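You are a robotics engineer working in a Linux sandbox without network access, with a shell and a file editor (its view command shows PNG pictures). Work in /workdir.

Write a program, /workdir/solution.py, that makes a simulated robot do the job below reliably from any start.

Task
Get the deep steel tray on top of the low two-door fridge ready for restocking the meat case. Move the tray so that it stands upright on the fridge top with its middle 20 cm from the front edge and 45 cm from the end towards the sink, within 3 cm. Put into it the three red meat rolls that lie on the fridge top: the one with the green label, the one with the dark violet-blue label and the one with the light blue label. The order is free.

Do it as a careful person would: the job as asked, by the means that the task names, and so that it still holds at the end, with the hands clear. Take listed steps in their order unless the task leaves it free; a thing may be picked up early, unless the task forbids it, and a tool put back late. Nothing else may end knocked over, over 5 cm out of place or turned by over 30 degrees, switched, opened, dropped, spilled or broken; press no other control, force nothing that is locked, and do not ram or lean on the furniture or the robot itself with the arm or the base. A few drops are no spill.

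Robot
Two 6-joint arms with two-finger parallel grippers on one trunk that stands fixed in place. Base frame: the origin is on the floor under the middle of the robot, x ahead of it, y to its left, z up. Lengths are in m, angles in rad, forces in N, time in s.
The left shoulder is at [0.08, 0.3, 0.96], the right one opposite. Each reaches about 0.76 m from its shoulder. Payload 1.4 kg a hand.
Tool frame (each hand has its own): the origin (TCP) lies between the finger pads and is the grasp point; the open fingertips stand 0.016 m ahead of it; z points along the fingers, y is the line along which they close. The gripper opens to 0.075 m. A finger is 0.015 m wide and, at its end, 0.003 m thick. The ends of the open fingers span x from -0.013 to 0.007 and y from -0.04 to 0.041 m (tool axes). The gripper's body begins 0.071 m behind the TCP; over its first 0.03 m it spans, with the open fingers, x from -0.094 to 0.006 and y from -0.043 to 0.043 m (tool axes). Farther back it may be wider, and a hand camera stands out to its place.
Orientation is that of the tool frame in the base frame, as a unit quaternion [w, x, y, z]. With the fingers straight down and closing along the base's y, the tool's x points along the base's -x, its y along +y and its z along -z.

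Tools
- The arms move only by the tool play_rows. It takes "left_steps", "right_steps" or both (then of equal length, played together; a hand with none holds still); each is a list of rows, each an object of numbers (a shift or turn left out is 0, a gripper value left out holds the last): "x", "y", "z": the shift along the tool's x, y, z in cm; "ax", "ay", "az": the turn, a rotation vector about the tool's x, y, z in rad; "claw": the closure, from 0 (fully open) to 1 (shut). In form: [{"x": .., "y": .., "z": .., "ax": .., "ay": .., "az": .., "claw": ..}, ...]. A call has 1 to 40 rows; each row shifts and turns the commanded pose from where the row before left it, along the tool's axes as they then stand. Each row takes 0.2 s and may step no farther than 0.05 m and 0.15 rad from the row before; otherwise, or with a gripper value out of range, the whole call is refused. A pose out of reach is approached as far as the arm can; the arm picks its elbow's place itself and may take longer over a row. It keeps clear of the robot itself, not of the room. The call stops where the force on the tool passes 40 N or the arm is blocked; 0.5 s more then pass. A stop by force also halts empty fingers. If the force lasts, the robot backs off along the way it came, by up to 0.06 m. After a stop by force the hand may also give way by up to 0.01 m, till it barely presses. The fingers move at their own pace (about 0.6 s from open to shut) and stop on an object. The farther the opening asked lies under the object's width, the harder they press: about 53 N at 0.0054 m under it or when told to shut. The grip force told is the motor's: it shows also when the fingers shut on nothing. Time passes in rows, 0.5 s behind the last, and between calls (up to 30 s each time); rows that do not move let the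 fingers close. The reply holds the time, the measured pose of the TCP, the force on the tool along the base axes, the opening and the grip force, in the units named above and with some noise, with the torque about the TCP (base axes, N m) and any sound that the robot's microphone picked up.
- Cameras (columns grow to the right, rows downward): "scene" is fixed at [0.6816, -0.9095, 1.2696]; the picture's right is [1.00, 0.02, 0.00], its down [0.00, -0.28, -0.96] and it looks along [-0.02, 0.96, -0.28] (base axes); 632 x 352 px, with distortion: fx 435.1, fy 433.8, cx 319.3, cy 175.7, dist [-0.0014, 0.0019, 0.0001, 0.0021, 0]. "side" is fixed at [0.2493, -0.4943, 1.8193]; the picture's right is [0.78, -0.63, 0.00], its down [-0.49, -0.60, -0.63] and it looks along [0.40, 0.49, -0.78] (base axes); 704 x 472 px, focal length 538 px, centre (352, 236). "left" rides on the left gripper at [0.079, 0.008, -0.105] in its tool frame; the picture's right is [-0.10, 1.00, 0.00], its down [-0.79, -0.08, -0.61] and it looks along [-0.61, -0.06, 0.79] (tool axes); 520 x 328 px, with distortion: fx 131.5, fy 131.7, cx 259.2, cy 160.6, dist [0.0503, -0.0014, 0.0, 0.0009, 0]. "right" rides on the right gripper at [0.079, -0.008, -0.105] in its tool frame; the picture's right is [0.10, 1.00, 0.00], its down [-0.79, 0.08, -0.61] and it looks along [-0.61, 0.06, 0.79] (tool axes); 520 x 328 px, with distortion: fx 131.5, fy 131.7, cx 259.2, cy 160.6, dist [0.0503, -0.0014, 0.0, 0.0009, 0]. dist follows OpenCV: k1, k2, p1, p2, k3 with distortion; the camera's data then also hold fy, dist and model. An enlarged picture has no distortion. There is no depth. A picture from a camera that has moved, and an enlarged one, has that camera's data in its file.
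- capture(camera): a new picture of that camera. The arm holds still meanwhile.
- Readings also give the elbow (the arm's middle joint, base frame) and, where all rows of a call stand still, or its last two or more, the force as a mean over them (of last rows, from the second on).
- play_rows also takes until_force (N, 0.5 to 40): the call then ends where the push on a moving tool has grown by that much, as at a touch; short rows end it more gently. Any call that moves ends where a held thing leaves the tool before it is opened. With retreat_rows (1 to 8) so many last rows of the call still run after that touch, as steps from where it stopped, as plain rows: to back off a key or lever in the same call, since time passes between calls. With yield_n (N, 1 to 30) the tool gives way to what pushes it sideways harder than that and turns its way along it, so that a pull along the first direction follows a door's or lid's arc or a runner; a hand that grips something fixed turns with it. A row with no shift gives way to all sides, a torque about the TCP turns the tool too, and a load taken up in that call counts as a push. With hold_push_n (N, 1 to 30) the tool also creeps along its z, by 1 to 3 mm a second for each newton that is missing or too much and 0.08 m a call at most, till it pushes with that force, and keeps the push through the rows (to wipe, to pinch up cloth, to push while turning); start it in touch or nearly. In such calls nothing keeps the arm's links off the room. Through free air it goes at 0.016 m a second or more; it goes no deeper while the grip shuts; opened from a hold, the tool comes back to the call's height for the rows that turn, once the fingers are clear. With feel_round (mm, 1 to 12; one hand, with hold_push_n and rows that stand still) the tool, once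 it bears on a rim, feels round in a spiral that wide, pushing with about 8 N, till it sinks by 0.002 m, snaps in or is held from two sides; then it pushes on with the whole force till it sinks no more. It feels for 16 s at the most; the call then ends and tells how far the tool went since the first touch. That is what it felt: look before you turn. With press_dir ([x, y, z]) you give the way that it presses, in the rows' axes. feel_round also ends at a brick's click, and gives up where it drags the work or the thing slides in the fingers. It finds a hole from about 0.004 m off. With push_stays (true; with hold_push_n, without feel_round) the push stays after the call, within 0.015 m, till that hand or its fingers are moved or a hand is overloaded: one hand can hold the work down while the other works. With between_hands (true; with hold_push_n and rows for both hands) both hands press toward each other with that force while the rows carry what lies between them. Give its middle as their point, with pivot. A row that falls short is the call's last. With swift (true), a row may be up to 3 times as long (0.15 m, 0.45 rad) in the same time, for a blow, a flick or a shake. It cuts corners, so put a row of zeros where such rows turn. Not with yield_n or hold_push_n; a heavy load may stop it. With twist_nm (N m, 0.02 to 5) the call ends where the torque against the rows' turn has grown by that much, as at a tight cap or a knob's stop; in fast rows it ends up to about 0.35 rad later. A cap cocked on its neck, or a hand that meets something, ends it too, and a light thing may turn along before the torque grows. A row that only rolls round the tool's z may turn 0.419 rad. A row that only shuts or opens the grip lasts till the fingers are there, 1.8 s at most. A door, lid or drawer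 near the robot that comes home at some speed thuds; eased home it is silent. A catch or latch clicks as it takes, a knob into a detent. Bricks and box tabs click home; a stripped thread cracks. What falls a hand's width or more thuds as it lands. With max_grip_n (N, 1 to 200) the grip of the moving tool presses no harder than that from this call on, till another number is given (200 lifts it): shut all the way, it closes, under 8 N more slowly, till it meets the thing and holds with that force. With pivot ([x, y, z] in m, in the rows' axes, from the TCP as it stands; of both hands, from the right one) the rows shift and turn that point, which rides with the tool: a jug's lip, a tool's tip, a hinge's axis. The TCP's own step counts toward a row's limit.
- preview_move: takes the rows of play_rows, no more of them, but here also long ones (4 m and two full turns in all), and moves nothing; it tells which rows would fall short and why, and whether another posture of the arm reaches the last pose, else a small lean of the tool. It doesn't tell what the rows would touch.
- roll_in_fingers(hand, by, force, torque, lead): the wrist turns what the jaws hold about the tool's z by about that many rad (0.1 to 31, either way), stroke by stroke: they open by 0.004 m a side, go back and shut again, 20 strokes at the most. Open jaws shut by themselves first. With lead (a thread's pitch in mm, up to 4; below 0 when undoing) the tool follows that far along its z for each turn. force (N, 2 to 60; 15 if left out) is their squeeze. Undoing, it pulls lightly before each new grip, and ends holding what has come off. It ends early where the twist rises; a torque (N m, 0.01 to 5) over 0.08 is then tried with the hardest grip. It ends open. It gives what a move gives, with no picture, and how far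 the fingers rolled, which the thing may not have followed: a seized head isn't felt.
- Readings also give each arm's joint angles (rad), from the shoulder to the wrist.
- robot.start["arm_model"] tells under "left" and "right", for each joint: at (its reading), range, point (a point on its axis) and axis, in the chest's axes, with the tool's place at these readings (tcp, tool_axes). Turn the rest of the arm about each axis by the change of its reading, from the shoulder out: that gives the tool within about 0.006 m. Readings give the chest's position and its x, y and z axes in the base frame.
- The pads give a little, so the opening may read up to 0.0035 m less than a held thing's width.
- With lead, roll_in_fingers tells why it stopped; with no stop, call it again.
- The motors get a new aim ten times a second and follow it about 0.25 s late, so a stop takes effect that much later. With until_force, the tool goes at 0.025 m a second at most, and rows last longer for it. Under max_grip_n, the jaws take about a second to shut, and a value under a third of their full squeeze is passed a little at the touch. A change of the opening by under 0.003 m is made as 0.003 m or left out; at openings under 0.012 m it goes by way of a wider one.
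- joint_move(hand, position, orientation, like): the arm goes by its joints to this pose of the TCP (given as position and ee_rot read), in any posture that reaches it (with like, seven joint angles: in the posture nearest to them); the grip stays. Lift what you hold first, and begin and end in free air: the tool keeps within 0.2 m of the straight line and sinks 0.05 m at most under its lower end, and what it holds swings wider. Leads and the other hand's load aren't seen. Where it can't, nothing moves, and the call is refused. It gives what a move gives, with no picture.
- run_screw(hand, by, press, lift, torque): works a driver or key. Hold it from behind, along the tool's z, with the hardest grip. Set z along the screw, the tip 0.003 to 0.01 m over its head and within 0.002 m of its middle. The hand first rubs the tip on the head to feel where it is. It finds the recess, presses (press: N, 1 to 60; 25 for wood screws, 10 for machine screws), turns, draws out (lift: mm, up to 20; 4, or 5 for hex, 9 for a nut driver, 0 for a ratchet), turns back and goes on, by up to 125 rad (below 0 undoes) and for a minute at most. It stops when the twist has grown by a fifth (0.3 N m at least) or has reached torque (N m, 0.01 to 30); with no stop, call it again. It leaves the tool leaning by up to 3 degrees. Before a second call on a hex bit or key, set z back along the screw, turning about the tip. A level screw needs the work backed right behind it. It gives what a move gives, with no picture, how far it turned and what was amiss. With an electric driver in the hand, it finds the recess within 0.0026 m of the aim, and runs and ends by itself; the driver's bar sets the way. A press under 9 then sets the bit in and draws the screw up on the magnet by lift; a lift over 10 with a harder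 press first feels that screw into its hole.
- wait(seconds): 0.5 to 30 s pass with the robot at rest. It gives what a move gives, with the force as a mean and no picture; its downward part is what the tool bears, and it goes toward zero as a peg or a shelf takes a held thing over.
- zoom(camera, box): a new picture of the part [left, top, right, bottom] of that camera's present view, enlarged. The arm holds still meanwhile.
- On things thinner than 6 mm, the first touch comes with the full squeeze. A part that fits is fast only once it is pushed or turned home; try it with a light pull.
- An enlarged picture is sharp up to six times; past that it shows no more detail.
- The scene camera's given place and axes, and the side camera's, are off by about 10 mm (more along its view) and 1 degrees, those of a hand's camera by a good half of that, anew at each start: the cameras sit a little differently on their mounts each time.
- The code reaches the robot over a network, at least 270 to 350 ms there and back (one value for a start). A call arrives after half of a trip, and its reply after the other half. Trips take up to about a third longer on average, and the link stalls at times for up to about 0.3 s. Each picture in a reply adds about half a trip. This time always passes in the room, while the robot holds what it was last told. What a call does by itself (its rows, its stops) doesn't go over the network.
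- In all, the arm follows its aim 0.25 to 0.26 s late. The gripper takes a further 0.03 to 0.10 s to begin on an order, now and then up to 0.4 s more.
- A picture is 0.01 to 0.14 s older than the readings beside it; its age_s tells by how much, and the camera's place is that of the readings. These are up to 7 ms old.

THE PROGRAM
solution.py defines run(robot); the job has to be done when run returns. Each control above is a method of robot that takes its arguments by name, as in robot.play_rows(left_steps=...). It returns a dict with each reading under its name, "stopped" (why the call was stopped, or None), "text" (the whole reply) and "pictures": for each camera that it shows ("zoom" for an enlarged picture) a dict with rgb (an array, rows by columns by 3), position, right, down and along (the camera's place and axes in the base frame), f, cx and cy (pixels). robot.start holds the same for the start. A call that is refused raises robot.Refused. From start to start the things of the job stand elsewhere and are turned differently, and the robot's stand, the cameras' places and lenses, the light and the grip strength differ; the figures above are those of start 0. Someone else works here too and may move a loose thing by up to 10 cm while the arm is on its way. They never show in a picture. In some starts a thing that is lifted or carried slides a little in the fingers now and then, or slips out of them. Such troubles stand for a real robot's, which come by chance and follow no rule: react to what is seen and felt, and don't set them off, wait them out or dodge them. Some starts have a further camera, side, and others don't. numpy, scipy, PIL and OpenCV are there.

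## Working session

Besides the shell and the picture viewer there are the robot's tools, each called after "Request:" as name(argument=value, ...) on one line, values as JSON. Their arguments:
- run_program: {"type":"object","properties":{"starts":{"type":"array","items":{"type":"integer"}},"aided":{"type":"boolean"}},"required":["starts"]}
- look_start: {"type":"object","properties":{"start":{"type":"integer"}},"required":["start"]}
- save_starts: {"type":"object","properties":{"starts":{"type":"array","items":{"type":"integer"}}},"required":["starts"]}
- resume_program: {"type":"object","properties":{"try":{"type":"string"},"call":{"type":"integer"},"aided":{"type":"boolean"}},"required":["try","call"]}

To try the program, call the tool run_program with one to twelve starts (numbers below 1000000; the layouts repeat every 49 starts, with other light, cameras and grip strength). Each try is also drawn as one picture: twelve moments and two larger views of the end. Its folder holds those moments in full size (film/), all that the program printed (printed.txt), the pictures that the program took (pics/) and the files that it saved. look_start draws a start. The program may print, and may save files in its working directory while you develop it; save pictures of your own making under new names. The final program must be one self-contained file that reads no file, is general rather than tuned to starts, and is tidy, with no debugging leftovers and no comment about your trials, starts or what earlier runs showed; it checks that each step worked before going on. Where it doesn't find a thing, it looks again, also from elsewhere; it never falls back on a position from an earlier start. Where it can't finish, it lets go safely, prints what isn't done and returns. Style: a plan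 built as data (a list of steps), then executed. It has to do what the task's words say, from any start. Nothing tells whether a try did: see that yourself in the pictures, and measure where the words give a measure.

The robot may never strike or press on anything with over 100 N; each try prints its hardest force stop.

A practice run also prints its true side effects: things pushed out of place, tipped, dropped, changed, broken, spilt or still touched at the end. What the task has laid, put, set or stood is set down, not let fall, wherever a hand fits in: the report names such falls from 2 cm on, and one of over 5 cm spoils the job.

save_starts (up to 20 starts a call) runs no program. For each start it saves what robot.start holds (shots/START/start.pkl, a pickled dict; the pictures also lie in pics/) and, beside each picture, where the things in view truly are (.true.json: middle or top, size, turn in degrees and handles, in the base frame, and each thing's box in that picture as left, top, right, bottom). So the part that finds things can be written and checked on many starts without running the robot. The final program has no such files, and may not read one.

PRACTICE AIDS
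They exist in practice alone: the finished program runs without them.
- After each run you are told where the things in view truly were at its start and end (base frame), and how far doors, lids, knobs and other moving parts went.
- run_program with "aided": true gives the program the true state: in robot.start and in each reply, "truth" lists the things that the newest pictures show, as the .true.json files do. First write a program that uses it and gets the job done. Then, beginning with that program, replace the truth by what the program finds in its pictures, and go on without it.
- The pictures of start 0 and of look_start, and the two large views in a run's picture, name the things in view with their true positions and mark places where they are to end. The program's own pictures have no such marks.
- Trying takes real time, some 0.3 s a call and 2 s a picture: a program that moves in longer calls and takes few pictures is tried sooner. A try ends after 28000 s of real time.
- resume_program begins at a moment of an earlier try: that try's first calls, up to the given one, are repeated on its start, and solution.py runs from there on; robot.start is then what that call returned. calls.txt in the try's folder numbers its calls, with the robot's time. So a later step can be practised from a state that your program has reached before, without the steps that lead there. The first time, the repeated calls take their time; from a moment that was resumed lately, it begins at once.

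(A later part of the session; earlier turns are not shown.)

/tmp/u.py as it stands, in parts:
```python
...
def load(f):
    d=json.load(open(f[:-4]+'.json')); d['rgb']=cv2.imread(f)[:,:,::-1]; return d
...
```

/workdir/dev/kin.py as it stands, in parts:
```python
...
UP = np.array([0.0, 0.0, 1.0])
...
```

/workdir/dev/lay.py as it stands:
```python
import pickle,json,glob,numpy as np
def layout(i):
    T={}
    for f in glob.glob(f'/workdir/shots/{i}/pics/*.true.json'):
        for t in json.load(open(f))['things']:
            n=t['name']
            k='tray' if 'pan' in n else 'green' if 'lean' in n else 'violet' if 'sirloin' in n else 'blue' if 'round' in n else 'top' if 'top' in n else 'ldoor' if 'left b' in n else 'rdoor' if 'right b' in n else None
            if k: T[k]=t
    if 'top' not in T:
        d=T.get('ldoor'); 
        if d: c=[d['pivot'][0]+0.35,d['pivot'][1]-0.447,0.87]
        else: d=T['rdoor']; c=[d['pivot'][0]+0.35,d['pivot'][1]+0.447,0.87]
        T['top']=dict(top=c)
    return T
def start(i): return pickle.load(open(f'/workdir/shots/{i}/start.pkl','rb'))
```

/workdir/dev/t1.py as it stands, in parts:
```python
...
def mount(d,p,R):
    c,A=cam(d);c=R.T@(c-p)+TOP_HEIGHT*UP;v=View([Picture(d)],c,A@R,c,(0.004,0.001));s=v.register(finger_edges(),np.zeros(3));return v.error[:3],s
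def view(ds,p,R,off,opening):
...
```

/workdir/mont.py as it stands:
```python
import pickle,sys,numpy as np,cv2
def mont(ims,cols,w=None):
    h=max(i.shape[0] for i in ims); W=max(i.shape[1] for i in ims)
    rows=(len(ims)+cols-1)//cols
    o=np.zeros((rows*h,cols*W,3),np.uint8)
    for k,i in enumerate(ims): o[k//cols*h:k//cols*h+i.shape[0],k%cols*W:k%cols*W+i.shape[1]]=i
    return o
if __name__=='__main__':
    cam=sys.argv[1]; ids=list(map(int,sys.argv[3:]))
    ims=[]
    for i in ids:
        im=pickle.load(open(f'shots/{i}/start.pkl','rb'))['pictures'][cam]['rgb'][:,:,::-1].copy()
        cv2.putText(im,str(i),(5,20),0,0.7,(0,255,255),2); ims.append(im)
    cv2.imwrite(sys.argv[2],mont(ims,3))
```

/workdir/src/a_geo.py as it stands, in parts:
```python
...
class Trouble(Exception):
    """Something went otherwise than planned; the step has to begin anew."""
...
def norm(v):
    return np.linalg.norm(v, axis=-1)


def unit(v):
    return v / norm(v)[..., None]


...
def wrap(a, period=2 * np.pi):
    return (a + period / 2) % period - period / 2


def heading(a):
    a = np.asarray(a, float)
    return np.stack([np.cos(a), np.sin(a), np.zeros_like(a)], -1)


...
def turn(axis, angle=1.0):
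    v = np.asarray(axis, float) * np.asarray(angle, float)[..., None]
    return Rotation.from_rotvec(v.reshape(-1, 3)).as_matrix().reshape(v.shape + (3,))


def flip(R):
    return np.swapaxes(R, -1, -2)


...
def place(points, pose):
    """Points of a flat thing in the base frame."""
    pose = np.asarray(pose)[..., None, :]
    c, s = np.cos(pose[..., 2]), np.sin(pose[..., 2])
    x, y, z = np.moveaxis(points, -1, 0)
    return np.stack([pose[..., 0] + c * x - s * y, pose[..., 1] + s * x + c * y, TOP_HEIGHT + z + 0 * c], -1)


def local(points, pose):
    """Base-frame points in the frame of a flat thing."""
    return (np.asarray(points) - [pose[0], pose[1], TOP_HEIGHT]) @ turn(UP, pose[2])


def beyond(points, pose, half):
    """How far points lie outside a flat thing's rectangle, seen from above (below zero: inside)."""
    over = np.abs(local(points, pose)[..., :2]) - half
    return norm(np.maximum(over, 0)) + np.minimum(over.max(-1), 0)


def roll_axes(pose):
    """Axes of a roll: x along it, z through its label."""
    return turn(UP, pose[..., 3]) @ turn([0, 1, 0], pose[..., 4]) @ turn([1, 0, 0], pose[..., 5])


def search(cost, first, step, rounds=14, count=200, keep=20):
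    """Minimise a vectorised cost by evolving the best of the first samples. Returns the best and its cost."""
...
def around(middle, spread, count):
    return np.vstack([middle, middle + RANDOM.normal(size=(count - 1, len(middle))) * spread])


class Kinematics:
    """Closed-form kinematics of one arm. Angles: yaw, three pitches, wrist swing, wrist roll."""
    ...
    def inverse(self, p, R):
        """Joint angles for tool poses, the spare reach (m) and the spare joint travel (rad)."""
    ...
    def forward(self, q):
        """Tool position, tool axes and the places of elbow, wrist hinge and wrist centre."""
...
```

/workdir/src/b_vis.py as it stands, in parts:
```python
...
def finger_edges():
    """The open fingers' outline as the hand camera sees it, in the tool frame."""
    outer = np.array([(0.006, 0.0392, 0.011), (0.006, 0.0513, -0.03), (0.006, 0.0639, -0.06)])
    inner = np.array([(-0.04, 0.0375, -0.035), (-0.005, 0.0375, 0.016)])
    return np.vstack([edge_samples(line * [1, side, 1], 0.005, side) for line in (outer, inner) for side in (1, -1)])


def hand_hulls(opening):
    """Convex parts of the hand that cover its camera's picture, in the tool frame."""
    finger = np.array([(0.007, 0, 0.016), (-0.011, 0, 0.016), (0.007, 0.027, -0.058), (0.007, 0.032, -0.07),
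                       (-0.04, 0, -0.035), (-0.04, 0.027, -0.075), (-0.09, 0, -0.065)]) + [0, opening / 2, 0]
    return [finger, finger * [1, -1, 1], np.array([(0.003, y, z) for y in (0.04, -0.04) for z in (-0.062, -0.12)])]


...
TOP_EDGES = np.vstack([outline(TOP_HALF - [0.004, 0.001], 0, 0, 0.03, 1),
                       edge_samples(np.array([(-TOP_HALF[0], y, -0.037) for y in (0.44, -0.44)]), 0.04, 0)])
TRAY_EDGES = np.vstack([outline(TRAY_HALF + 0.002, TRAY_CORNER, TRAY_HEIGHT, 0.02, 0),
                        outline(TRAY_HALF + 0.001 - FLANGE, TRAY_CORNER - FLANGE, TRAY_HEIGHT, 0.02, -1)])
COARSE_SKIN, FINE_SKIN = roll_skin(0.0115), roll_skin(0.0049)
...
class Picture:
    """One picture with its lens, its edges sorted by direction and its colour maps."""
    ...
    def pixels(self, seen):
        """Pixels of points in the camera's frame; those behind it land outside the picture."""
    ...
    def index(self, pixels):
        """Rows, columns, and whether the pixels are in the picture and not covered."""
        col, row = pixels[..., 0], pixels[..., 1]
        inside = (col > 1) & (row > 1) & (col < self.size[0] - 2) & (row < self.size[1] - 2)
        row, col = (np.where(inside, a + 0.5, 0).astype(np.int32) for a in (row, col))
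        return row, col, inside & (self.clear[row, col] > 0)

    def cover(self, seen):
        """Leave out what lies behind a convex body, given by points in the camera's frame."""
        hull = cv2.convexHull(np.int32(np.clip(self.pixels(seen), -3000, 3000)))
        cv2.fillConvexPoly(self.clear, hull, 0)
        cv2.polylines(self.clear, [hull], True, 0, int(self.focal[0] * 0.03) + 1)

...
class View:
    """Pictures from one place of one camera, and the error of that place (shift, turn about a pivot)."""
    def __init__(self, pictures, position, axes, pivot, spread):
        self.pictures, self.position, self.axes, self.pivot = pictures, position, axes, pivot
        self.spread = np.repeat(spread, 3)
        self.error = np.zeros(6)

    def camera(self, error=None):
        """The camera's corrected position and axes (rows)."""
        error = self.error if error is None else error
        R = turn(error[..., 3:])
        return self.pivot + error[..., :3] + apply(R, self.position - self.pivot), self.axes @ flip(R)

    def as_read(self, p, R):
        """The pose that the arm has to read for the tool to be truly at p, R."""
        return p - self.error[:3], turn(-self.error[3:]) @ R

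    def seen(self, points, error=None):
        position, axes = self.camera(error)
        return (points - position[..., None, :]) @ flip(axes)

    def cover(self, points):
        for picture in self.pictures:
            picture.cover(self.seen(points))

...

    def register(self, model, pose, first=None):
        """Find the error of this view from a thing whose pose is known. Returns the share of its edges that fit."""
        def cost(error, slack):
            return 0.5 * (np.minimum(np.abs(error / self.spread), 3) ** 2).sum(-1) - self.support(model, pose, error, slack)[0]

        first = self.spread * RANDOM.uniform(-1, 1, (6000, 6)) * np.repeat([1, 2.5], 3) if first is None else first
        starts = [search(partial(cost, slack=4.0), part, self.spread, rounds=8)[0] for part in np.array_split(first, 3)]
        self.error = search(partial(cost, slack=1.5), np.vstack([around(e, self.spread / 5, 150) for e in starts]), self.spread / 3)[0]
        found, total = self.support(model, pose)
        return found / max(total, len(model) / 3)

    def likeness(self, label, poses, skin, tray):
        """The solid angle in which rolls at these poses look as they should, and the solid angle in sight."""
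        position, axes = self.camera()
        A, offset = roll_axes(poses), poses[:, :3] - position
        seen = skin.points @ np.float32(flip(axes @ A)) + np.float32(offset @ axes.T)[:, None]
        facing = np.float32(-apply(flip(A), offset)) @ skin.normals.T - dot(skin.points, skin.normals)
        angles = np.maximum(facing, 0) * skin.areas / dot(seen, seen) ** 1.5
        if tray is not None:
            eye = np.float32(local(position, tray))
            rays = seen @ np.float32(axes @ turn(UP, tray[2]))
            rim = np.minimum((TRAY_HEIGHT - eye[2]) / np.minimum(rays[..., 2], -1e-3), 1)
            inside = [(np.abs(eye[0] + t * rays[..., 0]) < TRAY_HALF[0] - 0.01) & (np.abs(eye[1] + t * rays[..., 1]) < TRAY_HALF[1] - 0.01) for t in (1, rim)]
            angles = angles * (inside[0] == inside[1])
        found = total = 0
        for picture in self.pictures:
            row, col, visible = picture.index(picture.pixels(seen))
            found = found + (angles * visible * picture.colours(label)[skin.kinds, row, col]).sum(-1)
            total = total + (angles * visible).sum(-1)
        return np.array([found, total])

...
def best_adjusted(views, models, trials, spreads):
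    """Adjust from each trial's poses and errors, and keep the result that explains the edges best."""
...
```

```bash
cd /workdir; python3 - <<'E'
p='src/b_vis.py';s=open(p).read()
a=s.index("    def as_read");b=s.index("    def seen(")
s=s[:a]+s[b:]
a=s.index("    def register");b=s.index("    def likeness")
s=s[:a]+'''    def register(self, models, poses, count=4500):
        """Find the error of this view from things whose poses are known. Returns the share of their edges that fit."""
        def support(error, slack):
            return sum(self.support(model, pose, error, slack) for model, pose in zip(models, poses))

        def cost(error, slack):
            return 0.5 * norm(error / self.spread) ** 2 - support(error, slack)[0]

        first = self.spread * RANDOM.uniform(-1, 1, (count, 6)) * np.repeat([1.2, 2.5], 3)
        starts = [self.error] + [search(partial(cost, slack=4.0), part, self.spread, rounds=8, count=120)[0] for part in np.array_split(first, 3)]
        step = np.minimum(self.spread, np.repeat([0.008, 0.045], 3)) / 3
        self.error = search(partial(cost, slack=1.5), np.vstack([around(start, step, 100) for start in starts]), step, count=120)[0]
        found, total = support(self.error, 1.5)
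        return found / max(total, sum(map(len, models)) / 3)

'''+s[b:]
s=s.replace("self.spread = np.repeat(spread, 3)","self.spread = np.repeat(spread, 3) if len(spread) == 2 else np.array(spread)")
open(p,'w').write(s)
E
cat > src/c_scene.py <<'E'
class Scene:
    """Where the fridge top, the tray and the rolls are believed to be."""

    def __init__(self):
        self.top, self.tray, self.rolls = None, None, {}

    def spot(self, offset):
        """The pose at an offset from the middle of the fridge top, square to it."""
        return np.r_[place(np.r_[offset, 0][None], self.top)[0, :2], self.top[2]]

    def in_tray(self, label):
        pose = self.rolls.get(label)
        return pose is not None and beyond(pose[:3], self.tray, TRAY_HALF) < -ROLL_RADIUS

    def clearance(self, points, radii, without=()):
        """How far spheres stay from the furniture, the tray's walls and the rolls, the least over the last axis."""
        gaps = [np.full(points.shape[:-1], 1.0)]
        if "top" not in without:
            beside = np.abs(local(points, self.top)[..., 1]) > TOP_HALF[1]
            gaps.append(points[..., 2] - TOP_HEIGHT - TRAY_FLOOR / 2 - 0.04 * beside)
        if "tray" not in without:
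            above = points[..., 2] - TOP_HEIGHT - TRAY_HEIGHT
            aside = np.abs(beyond(points, self.tray, TRAY_HALF - FLANGE / 2) - 0.04 * np.minimum(above, 0)) - FLANGE / 2 + 0.04 * np.minimum(above, 0)
            gaps.append(np.hypot(np.maximum(aside, 0), np.maximum(above, 0)) + np.minimum(np.maximum(aside, above), 0))
        for label, pose in self.rolls.items():
            if label not in without:
                axis, offset = roll_axes(pose)[:, 0], points - pose[:3]
                gaps.append(norm(offset - np.clip(offset @ axis, -0.058, 0.058)[..., None] * axis) - ROLL_RADIUS)
        return (np.min(gaps, 0) - radii).min(-1)

    def find_top(self, views):
        """Try a grid of places before the robot, letting each view's error take its best value for each."""
        grid = np.array([(x, y, 0) for x in np.arange(0.52, 0.92, 0.02) for y in np.arange(-0.3, 0.46, 0.02)])
        votes = sum(np.max([view.support(TOP_EDGES[::3], grid, error, 5.0)[0] for error in around(np.zeros(6), view.spread * 0.7, 40)], 0) for view in views)
        trials = []
        for _ in range(3):
            pose = grid[votes.argmax()]
            votes[norm(grid - pose) < 0.035] = 0
            for view in views:
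                view.register([TOP_EDGES], [pose], 3000)
            trials.append(([pose], [view.error for view in views]))
        pose = best_adjusted(views, [TOP_EDGES], trials, [(0.05, 0.05, 0.01)])[0]
        found, total = sum(view.support(TOP_EDGES, pose) for view in views)
        return pose if found > 0.35 * total else None

    def find_tray(self, views):
        def cost(poses):
            return -sum(view.support(TRAY_EDGES[::2], poses, None, 4.0)[0] for view in views)

        def refine(starts, count):
            trials = [([self.top, pose], [view.error for view in views]) for start in starts for pose in around(start, [0.008, 0.012, 0.03], count)]
            return best_adjusted(views, [TOP_EDGES, TRAY_EDGES], trials, [(1e-4, 1e-4, 1e-4), (0.05, 0.05, 0.3)])[1]

        room = np.r_[TOP_HALF - 0.08, np.pi / 2]
        first = self.top + RANDOM.uniform(-room, room, (6000, 3)) * np.where(RANDOM.random((6000, 1)) < 0.5, [1, 1, 0.1], 1)
        pose = refine([search(cost, part, [0.03, 0.03, 0.2], rounds=8, count=100)[0] for part in np.array_split(first, 3)], 3)
        for view in views:
            view.register([TOP_EDGES, TRAY_EDGES], [self.top, pose], 1500)
        pose = refine([pose], 8)
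        found, total = max((view.support(TRAY_EDGES, pose) for view in views), key=lambda support: support[0])
        return np.r_[pose[:2], wrap(pose[2], np.pi)] if found > 0.4 * max(total, len(TRAY_EDGES) * 0.7) else None

    def fit_roll(self, views, label, first, anchor, spread):
        """The roll's pose that suits the pictures best, beginning with the first samples, or None if it suits them ill."""
        whole = [len(view.pictures) * 0.0093 / norm(anchor[:3] - view.position) ** 2 for view in views]

        def cost(poses, skin):
            fit = sum(view.likeness(label, poses, skin, self.tray)[0] for view in views) / sum(whole)
            return 0.003 * norm((poses - anchor) / spread) ** 2 - fit

        step = np.minimum(spread, [0.02, 0.02, 0.02, 0.5, 0.3, 0.8])
        pose = search(partial(cost, skin=COARSE_SKIN), first, step, rounds=12, count=150)[0]
        pose = search(partial(cost, skin=FINE_SKIN), around(pose, step / 5, 80), step / 3, rounds=14, count=50, keep=10)[0]
        fits = [view.likeness(label, pose[None], FINE_SKIN, self.tray)[:, 0] for view in views]
        return pose if max(found / max(total, 0.4 * size) for (found, total), size in zip(fits, whole)) > 0.1 else None

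    def find_roll(self, views, label, height_spread=0.004, pitch_spread=0.03):
        height = TOP_HEIGHT + ROLL_RADIUS
        spots = np.vstack([view.spots(label, height + 0.02, 500) for view in views])
        spots = spots[beyond(spots, self.top, TOP_HALF) < 0.02][:, :2]
        if not len(spots):
            return None
        first = around(np.r_[0, 0, height, 0, 0, 0], [0.02, 0.02, height_spread, 9, pitch_spread, 0.8], 2000)
        first[:, :2] += RANDOM.choice(spots, len(first))
        if label in self.rolls:
            first[:500] = around(self.rolls[label], [0.01, 0.01, height_spread, 0.1, pitch_spread, 0.5], 500)
        anchor = np.r_[np.median(spots, 0), height, 0, 0, 0]
        return self.fit_roll(views, label, first, anchor, np.array([9, 9, height_spread, 99, pitch_spread, 9]))

    def update(self, views):
        """Find the tray and the rolls in the views. Returns the names of what isn't found."""
        views = [view for view in views if view.register([TOP_EDGES], [self.top]) > 0.3]
        tray = self.find_tray(views) if views else None
        if tray is None:
            return ["the tray"]
        self.tray = tray
        found = {label: self.find_roll(views, label) for label in LABELS}
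        self.rolls = {label: pose for label, pose in found.items() if pose is not None}
        return [f"the roll with the {label} label" for label in LABELS if label not in self.rolls]


E
cat > src/d_arm.py <<'E'
# ---------------------------------------------------------------- moving

# Points on a finger's outside (x, y beyond the pad, z) and spheres round the rest of the hand (x, y, z, radius).
FINGER_POINTS = np.array([(x, y, z) for y, z, back in [(0.002, 0.015, -0.011), (0.005, 0, -0.02), (0.009, -0.015, -0.028),
                          (0.014, -0.03, -0.037), (0.02, -0.045, -0.045), (0.026, -0.06, -0.045), (0.029, -0.073, -0.045)] for x in (0.005, back)])
HAND_SPHERES = np.array([(x, y, -0.085, 0.02) for x in (-0.008, -0.044, -0.08) for y in (-0.029, 0.029)]
                        + [(-0.044, 0, -0.13, 0.04), (0.04, 0, -0.12, 0.012), (0.088, 0, -0.117, 0.022)])
LINK_RADIUS = 0.045

# Joint angles of the left arm (the right one mirrors them) from which its camera overlooks the fridge top.
LOOKOUTS = np.array([(-0.15, -0.19, 0.70, 1.68, 0.47, 0.94), (0.87, -0.21, 1.28, 1.68, -0.90, -1.90), (-0.70, -0.10, 0.90, 1.65, 0.60, 1.80)])


def hold_axes(yaw, pitch, bank):
    """Tool axes for gripping across a level line with this heading, pitched along it and banked round it."""
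    along, across = heading(yaw), heading(np.asarray(yaw) + np.pi / 2)
    pitch, bank = np.asarray(pitch, float)[..., None], np.asarray(bank, float)[..., None]
    down = np.sin(bank) * across - np.cos(bank) * UP
    z = np.cos(pitch) * down + np.sin(pitch) * along
    x = np.sin(pitch) * down - np.cos(pitch) * along
    return np.stack([x, np.cross(z, x), z], -1)


def camera_of(data):
    return np.array(data["position"], float), np.array([data["right"], data["down"], data["along"]], float)


def angle_between(A, B):
    return Rotation.from_matrix(A.T @ B).magnitude()


class Arm:
    """One arm with its hand camera. Poses are a position and a matrix of tool axes in the base frame."""

    def __init__(self, robot, side, scene):
        self.robot, self.side, self.scene = robot, side, scene
        self.mirror = 1 if side == "left" else -1
        self.kinematics = Kinematics(robot.start["arm_model"][side], np.array(robot.start["chest position"]))
        self.reading = robot.start
        self.command = self.read_pose()
        self.error = np.zeros(6)    # true pose minus read pose near the present posture
        self.mount = None           # shift of the camera from its given place, in the tool frame
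        self.load = None

    def read_pose(self):
        return np.array(self.reading[f"{self.side}_position"]), Rotation.from_quat(np.roll(self.reading[f"{self.side}_ee_rot"], -1)).as_matrix()

    def pose(self):
        p, R = self.read_pose()
        return p + self.error[:3], turn(self.error[3:]) @ R

    def as_read(self, p, R):
        return p - self.error[:3], turn(-self.error[3:]) @ R

    def opening(self):
        return self.reading[f"{self.side}_grip_width"]

    def outward(self, p):
        return unit((p - self.kinematics.base) * [1, 1, 0])

    def clearance(self, p, R, opening, without=(), joints=None):
        finger = FINGER_POINTS + [0, opening / 2, 0]
        points = p[..., None, :] + np.vstack([finger, finger * [1, -1, 1], HAND_SPHERES[:, :3]]) @ flip(R)
        radii = np.r_[np.full(2 * len(finger), 0.002), HAND_SPHERES[:, 3]]
        if joints is not None:
            links = np.concatenate([joints, (joints[..., :1, :] + 2 * joints[..., 1:2, :]) / 3], -2)
            points, radii = np.concatenate([points, links], -2), np.r_[radii, np.full(4, LINK_RADIUS)]
        return self.scene.clearance(points, radii, without)

    def margins(self, p, R, opening, without=()):
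        """For tool poses: the spare reach or joint travel, and the clearance of hand and arm (m)."""
        q, reach, travel = self.kinematics.inverse(*self.as_read(p, R))
        return np.minimum(reach, 0.1 * travel), self.clearance(p, R, opening, without, self.kinematics.forward(q)[2])

    def play(self, rows, **options):
        for first in range(0, len(rows), 40):
            self.reading = self.robot.play_rows(**{f"{self.side}_steps": rows[first:first + 40]}, **options)
            if self.reading["stopped"] or "out of reach" in self.reading["text"]:
                self.command = self.read_pose()
                raise Trouble(f"the {self.side} arm was stopped: {self.reading['stopped'] or 'out of reach'}")

    def glide(self, poses, pace, opening=None):
        """Command the tool through read poses in straight lines, pace metres a row."""
        (p, R), rows = self.command, []
        for next_p, next_R in poses:
            twist = Rotation.from_matrix(R.T @ next_R).as_rotvec()
            count = int(max(norm(next_p - p) / pace, norm(twist) / min(0.14, 5 * pace))) + 1
            for _ in range(count):
                rows.append(dict(zip(("x", "y", "z", "ax", "ay", "az"), np.r_[100 * R.T @ (next_p - p), twist].astype(float) / count)))
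                R = R @ turn(twist / count)
            p = next_p
        if opening is not None:
            rows[0]["claw"] = 1 - opening / FULL_OPENING
        self.command = p, R
        self.play([{key: float(value) for key, value in row.items()} for row in rows])

    def reachable(self, p, R):
        """The pose, drawn in towards the shoulder as far as the arm's length demands."""
        for _ in range(20):
            _, reach, travel = self.kinematics.inverse(p, R)
            if reach > 0.0005:
                break
            p = p - (0.001 - reach) * self.outward(p)
        return p, R

    def shift(self, step, pace=0.012):
        self.glide([self.reachable(self.command[0] + step, self.command[1])], pace)

    def settle(self, p, R, tries=2, pace=0.012):
        """Bring the tool to a true pose nearby, making up for the arm's sag and friction."""
        for _ in range(tries):
            now_p, now_R = self.pose()
            if norm(p - now_p) > 0.003 or angle_between(now_R, R) > 0.03:
                self.glide([self.reachable(self.command[0] + p - now_p, R @ now_R.T @ self.command[1])], pace)

    def travel(self, goal, opening=None):
        """Go by the joints to a posture, raising the shoulder on the way as far as the things below demand."""
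        start = self.kinematics.inverse(*self.command)[0]
        routes = []
        for lifts in [(a, b) for a in (0, 0.12, 0.25, 0.4) for b in (0, 0.12, 0.25, 0.4)] if self.scene.tray is not None else [(0, 0)]:
            corners = [start, start - np.eye(6)[1] * lifts[0], goal - np.eye(6)[1] * lifts[1], goal]
            q = np.vstack([np.linspace(a, b, int(np.ceil(np.abs(b - a).max() / 0.06)) + 1)[1:] for a, b in zip(corners, corners[1:])] + [goal])
            p, R, joints = self.kinematics.forward(q)
            gap = 1.0
            if self.scene.tray is not None:
                without = [self.load.label] if self.load else []
                gap = self.clearance(p, R, FULL_OPENING, without, joints)
                if self.load:
                    gap = np.minimum(gap, self.scene.clearance(self.load.points(p, R), ROLL_RADIUS + 0.015, without))
                gap = np.minimum(gap + np.maximum(0.03 - np.minimum(norm(p - p[0]), norm(p - p[-1])), 0), 0.03).min()
            routes.append((gap - 0.01 * sum(lifts), p, R))
        _, p, R = max(routes, key=lambda route: route[0])
        keep = np.r_[np.arange(1, len(p) - 1, 2), len(p) - 1]
        self.glide(list(zip(p[keep], R[keep])), 0.03 if self.load else 0.045, opening)

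    def go(self, p, R, opening=None):
        """Bring the tool to a true pose anywhere."""
        sag = 0.015 * UP if self.load else 0
        self.travel(self.kinematics.inverse(*self.reachable(*self.as_read(p + sag, R)))[0], opening)
        self.settle(p, R, tries=1, pace=0.02)

    def grip(self, force):
        self.play([{"claw": 1.0}], max_grip_n=force)
        self.play([{}])

    def open(self, opening=FULL_OPENING):
        self.play([{"claw": 1 - opening / FULL_OPENING}])
        self.load = None

    def calibrate(self):
        """Learn from the open fingers' outline how the camera sits on its mount."""
        data = self.robot.capture(camera=self.side)["pictures"][self.side]
        (p, R), (position, axes) = self.read_pose(), camera_of(data)
        position = R.T @ (position - p) + TOP_HEIGHT * UP
        view = View([Picture(data)], position, axes @ R, position, (0.004, 0.001))
        self.mount = view.error[:3] if view.register([finger_edges()], [np.zeros(3)]) > 0.5 else np.zeros(3)

    def look(self, detail=None):
        """The view of the hand camera, with an enlarged picture round a point of detail."""
        data = self.robot.capture(camera=self.side)["pictures"][self.side]
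        (p, R), (position, axes) = self.read_pose(), camera_of(data)
        view = View([Picture(data)], position + R @ self.mount, axes, p, (0.007, 0.045))
        if detail is not None:
            half = np.array(view.pictures[0].size) / 4.5
            middle = np.clip(view.pictures[0].pixels(view.seen(detail[None]))[0], half, view.pictures[0].size - half)
            box = np.r_[middle - half, middle + half].astype(int).tolist()
            view.pictures.append(Picture(self.robot.zoom(camera=self.side, box=box)["pictures"]["zoom"]))
        for hull in hand_hulls(self.opening()):
            view.cover(p + hull @ R.T)
        return view


E
sed -i 's/v.register(finger_edges(),np.zeros(3))/v.register([finger_edges()],[np.zeros(3)])/' dev/t1.py
export OMP_NUM_THREADS=1 OPENBLAS_NUM_THREADS=1; python3 dev/t1.py wide scene | cut -c1-220; grep -h "out of reach" -r runs/*/calls.txt | head -3; head -5 runs/010_start0/calls.txt
```

```text
23 6s [] 0.94 0.94  top[-1.1 22.8 -0.2] 0.64 0.71 tray[-0. -6.]-0.2 0.73 0.29 g[ 6 -2  1  0]0.31 v[ 2  1  1 15]0.33 l[13  3 -3 41]0.22
16 7s [] 0.92 0.91  top[-6.4 -0.1 -0. ] 0.59 0.67 tray[ 1.5 -4.6]-0.6 0.66 0.58 g[ 1 -1  4 22]0.21 v[ 1  1  2 -3]0.25 l[ 5 -2 -3 41]0.20
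26 6s [] 0.95 0.93  top[ 4.  -1.5  0.1] 0.71 0.78 tray[-0.8  1. ]-0.1 0.72 0.66 g[ 3 -1 -1 13]0.30 v[ 4 -2  0 11]0.29 l[11 -2 -4 51]0.28
22 6s [] 0.93 0.95  top[-1.8 -0.1 -0. ] 0.69 0.74 tray[ 1.1 -2.6]-0.3 0.70 0.71 g[ 4 -2  0 14]0.33 v[ 3 -3  0 13]0.33 l[ 4 -1  0 18]0.16
 3 7s [] 0.95 0.94  top[-0.7  5.6  0.2] 0.66 0.64 tray[-0.1 -2.1]-0.1 0.68 0.72 g[ 4 -4 -2 14]0.21 v[ 2 -3  0 14]0.26 l[ 3 -6  2 -1]0.14
37 7s [] 0.94 0.95  top[-0.2 -1.5 -0.3] 0.59 0.66 tray[1.4 0.5]0.0 0.67 0.66 g[ 4  1  3 -2]0.28 v[ 2  0  2 -2]0.31 l[-7 -8 -2  0]0.11
32 6s [] 0.94 0.97  top[-10.8   0.2   0.3] 0.65 0.62 tray[-2.  -0.3]-1.0 0.64 0.62 g[ 0 -3  0 20]0.27 v[ 4 -4  0 14]0.34 l[ 1 -1  1  2]0.23
40 8s [] 0.94 0.93  top[ 1.2 -4.9 -0.2] 0.62 0.75 tray[-0.9  3.7]0.6 0.65 0.63 g[ 3 -4 -1 12]0.31 v[ 3  0  1 18]0.22 l[13 -1  2 20]0.32
44 6s ['the roll with the light blue label'] 0.94 0.93  top[ 4.6 -5.6 -0.3] 0.58 0.67 tray[-1.3  3.2]0.4 0.65 0.58 g[ 4  0  1 11]0.28 v[ 3  2 -1 10]0.28
48 7s [] 0.94 0.95  top[-3.7  1.9  0. ] 0.59 0.70 tray[ 0.3 -2.5]0.1 0.64 0.69 g[3 0 1 8]0.19 v[ 1 -2  0 10]0.31 l[ 6 -4  1 31]0.28
46 7s [] 0.95 0.95  top[-0.2  6.3 -0.2] 0.55 0.75 tray[ 2.  -3.4]0.1 0.66 0.63 g[-1 -1 -1 14]0.32 v[ 2  0 -1 10]0.11 l[0 0 2 6]0.30
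 8 8s [] 0.96 0.95  top[-1.9 16.   0. ] 0.64 0.66 tray[ 2.1 -4.7]-0.5 0.65 0.64 g[ 3 -1  1 10]0.36 v[ 1 -4  0 12]0.28 l[ 7 -6 -1 43]0.29
1 0.2 s capture
2 2.2 s play_rows
3 8.3 s play_rows
4 9.6 s play_rows
5 10.8 s play_rows
```

```bash
cd /workdir && ls . src dev && cat src/a_geo.py
```

```text
.:
dev
mont.py
pics
runs
shots
solution.py
src
start0
summ.py

dev:
e1.py
e2.py
e3.py
e4.py
e5.py
e6.py
kin.py
lay.py
m.py
mot0.py
t1.py
vis.py
vtest0.py

src:
a_geo.py
b_vis.py
c_scene.py
d_arm.py
"""Sets the steel tray at its place on the fridge top and lays the three meat rolls into it."""
from collections import namedtuple
from functools import partial

import cv2
import numpy as np
from scipy.ndimage import map_coordinates
from scipy.spatial.transform import Rotation

# The fridge top and the things on it (m). Flat things have a pose (x, y, yaw), rolls (x, y, z, yaw, pitch, spin).
TOP_HEIGHT, TOP_HALF = 0.87, np.array([0.35, 0.45])
GOAL = np.array([0.20, 0.45]) - TOP_HALF
TRAY_HALF, TRAY_HEIGHT, TRAY_CORNER, FLANGE, TRAY_FLOOR = np.array([0.1325, 0.1625]), 0.10, 0.03, 0.014, 0.004
ROLL_RADIUS, ROLL_HALF = 0.0312, 0.049
FULL_OPENING = 0.075

# Hue (degrees) and the saturation at which a colour counts in full.
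LABELS = {"green": (132, 0.36), "violet-blue": (250, 0.48), "light blue": (195, 0.32)}
MEAT = (2, 0.48)

UP = np.array([0.0, 0.0, 1.0])
RANDOM = np.random.default_rng(0)


class Trouble(Exception):
    """Something went otherwise than planned; the step has to begin anew."""


# ---------------------------------------------------------------- geometry

def norm(v):
    return np.linalg.norm(v, axis=-1)


def unit(v):
    return v / norm(v)[..., None]


def dot(a, b):
    return (a * b).sum(-1)


def wrap(a, period=2 * np.pi):
    return (a + period / 2) % period - period / 2


def heading(a):
    a = np.asarray(a, float)
    return np.stack([np.cos(a), np.sin(a), np.zeros_like(a)], -1)


def bearing(v):
    return np.arctan2(v[..., 1], v[..., 0])


def turn(axis, angle=1.0):
    v = np.asarray(axis, float) * np.asarray(angle, float)[..., None]
    return Rotation.from_rotvec(v.reshape(-1, 3)).as_matrix().reshape(v.shape + (3,))


def flip(R):
    return np.swapaxes(R, -1, -2)


def apply(R, v):
    return (R @ np.asarray(v, float)[..., None])[..., 0]


def place(points, pose):
    """Points of a flat thing in the base frame."""
    pose = np.asarray(pose)[..., None, :]
    c, s = np.cos(pose[..., 2]), np.sin(pose[..., 2])
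    x, y, z = np.moveaxis(points, -1, 0)
    return np.stack([pose[..., 0] + c * x - s * y, pose[..., 1] + s * x + c * y, TOP_HEIGHT + z + 0 * c], -1)


def local(points, pose):
    """Base-frame points in the frame of a flat thing."""
    return (np.asarray(points) - [pose[0], pose[1], TOP_HEIGHT]) @ turn(UP, pose[2])


def beyond(points, pose, half):
    """How far points lie outside a flat thing's rectangle, seen from above (below zero: inside)."""
    over = np.abs(local(points, pose)[..., :2]) - half
    return norm(np.maximum(over, 0)) + np.minimum(over.max(-1), 0)


def roll_axes(pose):
    """Axes of a roll: x along it, z through its label."""
    return turn(UP, pose[..., 3]) @ turn([0, 1, 0], pose[..., 4]) @ turn([1, 0, 0], pose[..., 5])


def search(cost, first, step, rounds=14, count=200, keep=20):
    """Minimise a vectorised cost by evolving the best of the first samples. Returns the best and its cost."""
    pool, costs = first[:0], np.zeros(0)
    for k in range(rounds):
        pool, costs = np.vstack([pool, first]), np.concatenate([costs] + [cost(part) for part in np.array_split(first, len(first) // 500 + 1)])
        best = np.argsort(costs)[:keep]
        pool, costs = pool[best], costs[best]
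        a, b, c = pool[RANDOM.integers(len(pool), size=(3, count))]
        noise = RANDOM.normal(size=a.shape) * step * 0.1 ** (k / rounds + RANDOM.random((count, 1)))
        first = a + RANDOM.random((count, 1)) * 0.8 * (b - c) + noise
    return pool[0], costs[0]


def around(middle, spread, count):
    return np.vstack([middle, middle + RANDOM.normal(size=(count - 1, len(middle))) * spread])


class Kinematics:
    """Closed-form kinematics of one arm. Angles: yaw, three pitches, wrist swing, wrist roll."""

    def __init__(self, model, chest):
        used = [i for i, (lo, hi) in enumerate(model["range"]) if hi > lo]
        point = np.array(model["point"])[used] + chest
        axis = np.array(model["axis"])[used]
        tcp, R = np.array(model["tcp"]) + chest, np.array(model["tool_axes"]).T
        along = np.linalg.lstsq(np.stack([axis[4], -axis[5]], 1), point[5] - point[4], rcond=None)[0]
        wrist = point[4] + along[0] * axis[4]
        self.base = np.array([point[0][0], point[0][1], point[1][2]])
        self.lead = norm(point[1] - self.base)
        self.links = norm(np.array([point[2] - point[1], point[3] - point[2], wrist - point[3]]))
        self.tool = R.T @ (tcp - wrist)
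        self.low, self.high = np.full(6, -9.0), np.full(6, 9.0)
        now = self.inverse(tcp, R)[0]
        side = heading(now[0] + np.pi / 2)
        sign = np.sign(dot(axis, np.array([UP, side, side, side, np.cross(wrist - point[3], side), R[:, 2]])))
        ends = now[:, None] + sign[:, None] * (np.array(model["range"])[used] - np.array(model["at"])[used, None])
        self.low, self.high = ends.min(1), ends.max(1)
        self.low[2] = max(self.low[2], 0.0)

    def inverse(self, p, R):
        """Joint angles for tool poses, the spare reach (m) and the spare joint travel (rad)."""
        w = p - apply(R, self.tool) - self.base
        yaw = bearing(w)
        out, side, z = heading(yaw), heading(yaw + np.pi / 2), R[..., 2]
        swing = np.arcsin(np.clip(dot(z, side), -1, 1))
        pitch = np.arctan2(dot(z, out), z[..., 2]) % (2 * np.pi)
        normal = np.cos(pitch)[..., None] * out - np.sin(pitch)[..., None] * UP
        roll = np.arctan2(-dot(R[..., 1], normal), dot(R[..., 0], normal))
        a, b, c = self.links
        r = dot(w, out) - self.lead - c * np.sin(pitch)
        h = w[..., 2] - c * np.cos(pitch)
        d = np.hypot(r, h)
        elbow = np.arccos(np.clip((d * d - a * a - b * b) / (2 * a * b), -1, 1))
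        shoulder = np.arctan2(r, h) - np.arctan2(b * np.sin(elbow), a + b * np.cos(elbow))
        q = np.stack([yaw, shoulder, elbow, pitch - shoulder - elbow, swing, roll], -1)
        travel = np.minimum(q - self.low, self.high - q)
        travel[..., 2] = self.high[2] - elbow
        return q, a + b - d, travel.min(-1)

    def forward(self, q):
        """Tool position, tool axes and the places of elbow, wrist hinge and wrist centre."""
        out, side = heading(q[..., 0]), heading(q[..., 0] + np.pi / 2)
        at, joints = self.base + self.lead * out, []
        for k, length in enumerate(self.links):
            pitch = q[..., 1:k + 2].sum(-1)[..., None]
            link = np.sin(pitch) * out + np.cos(pitch) * UP
            at = at + length * link
            joints.append(at)
        normal = np.cross(side, link)
        z = np.cos(q[..., 4:5]) * link + np.sin(q[..., 4:5]) * side
        x = np.cos(q[..., 5:6]) * normal + np.sin(q[..., 5:6]) * np.cross(z, normal)
        R = np.stack([x, np.cross(z, x), z], -1)
        return at + apply(R, self.tool), R, np.stack(joints, -2)
```

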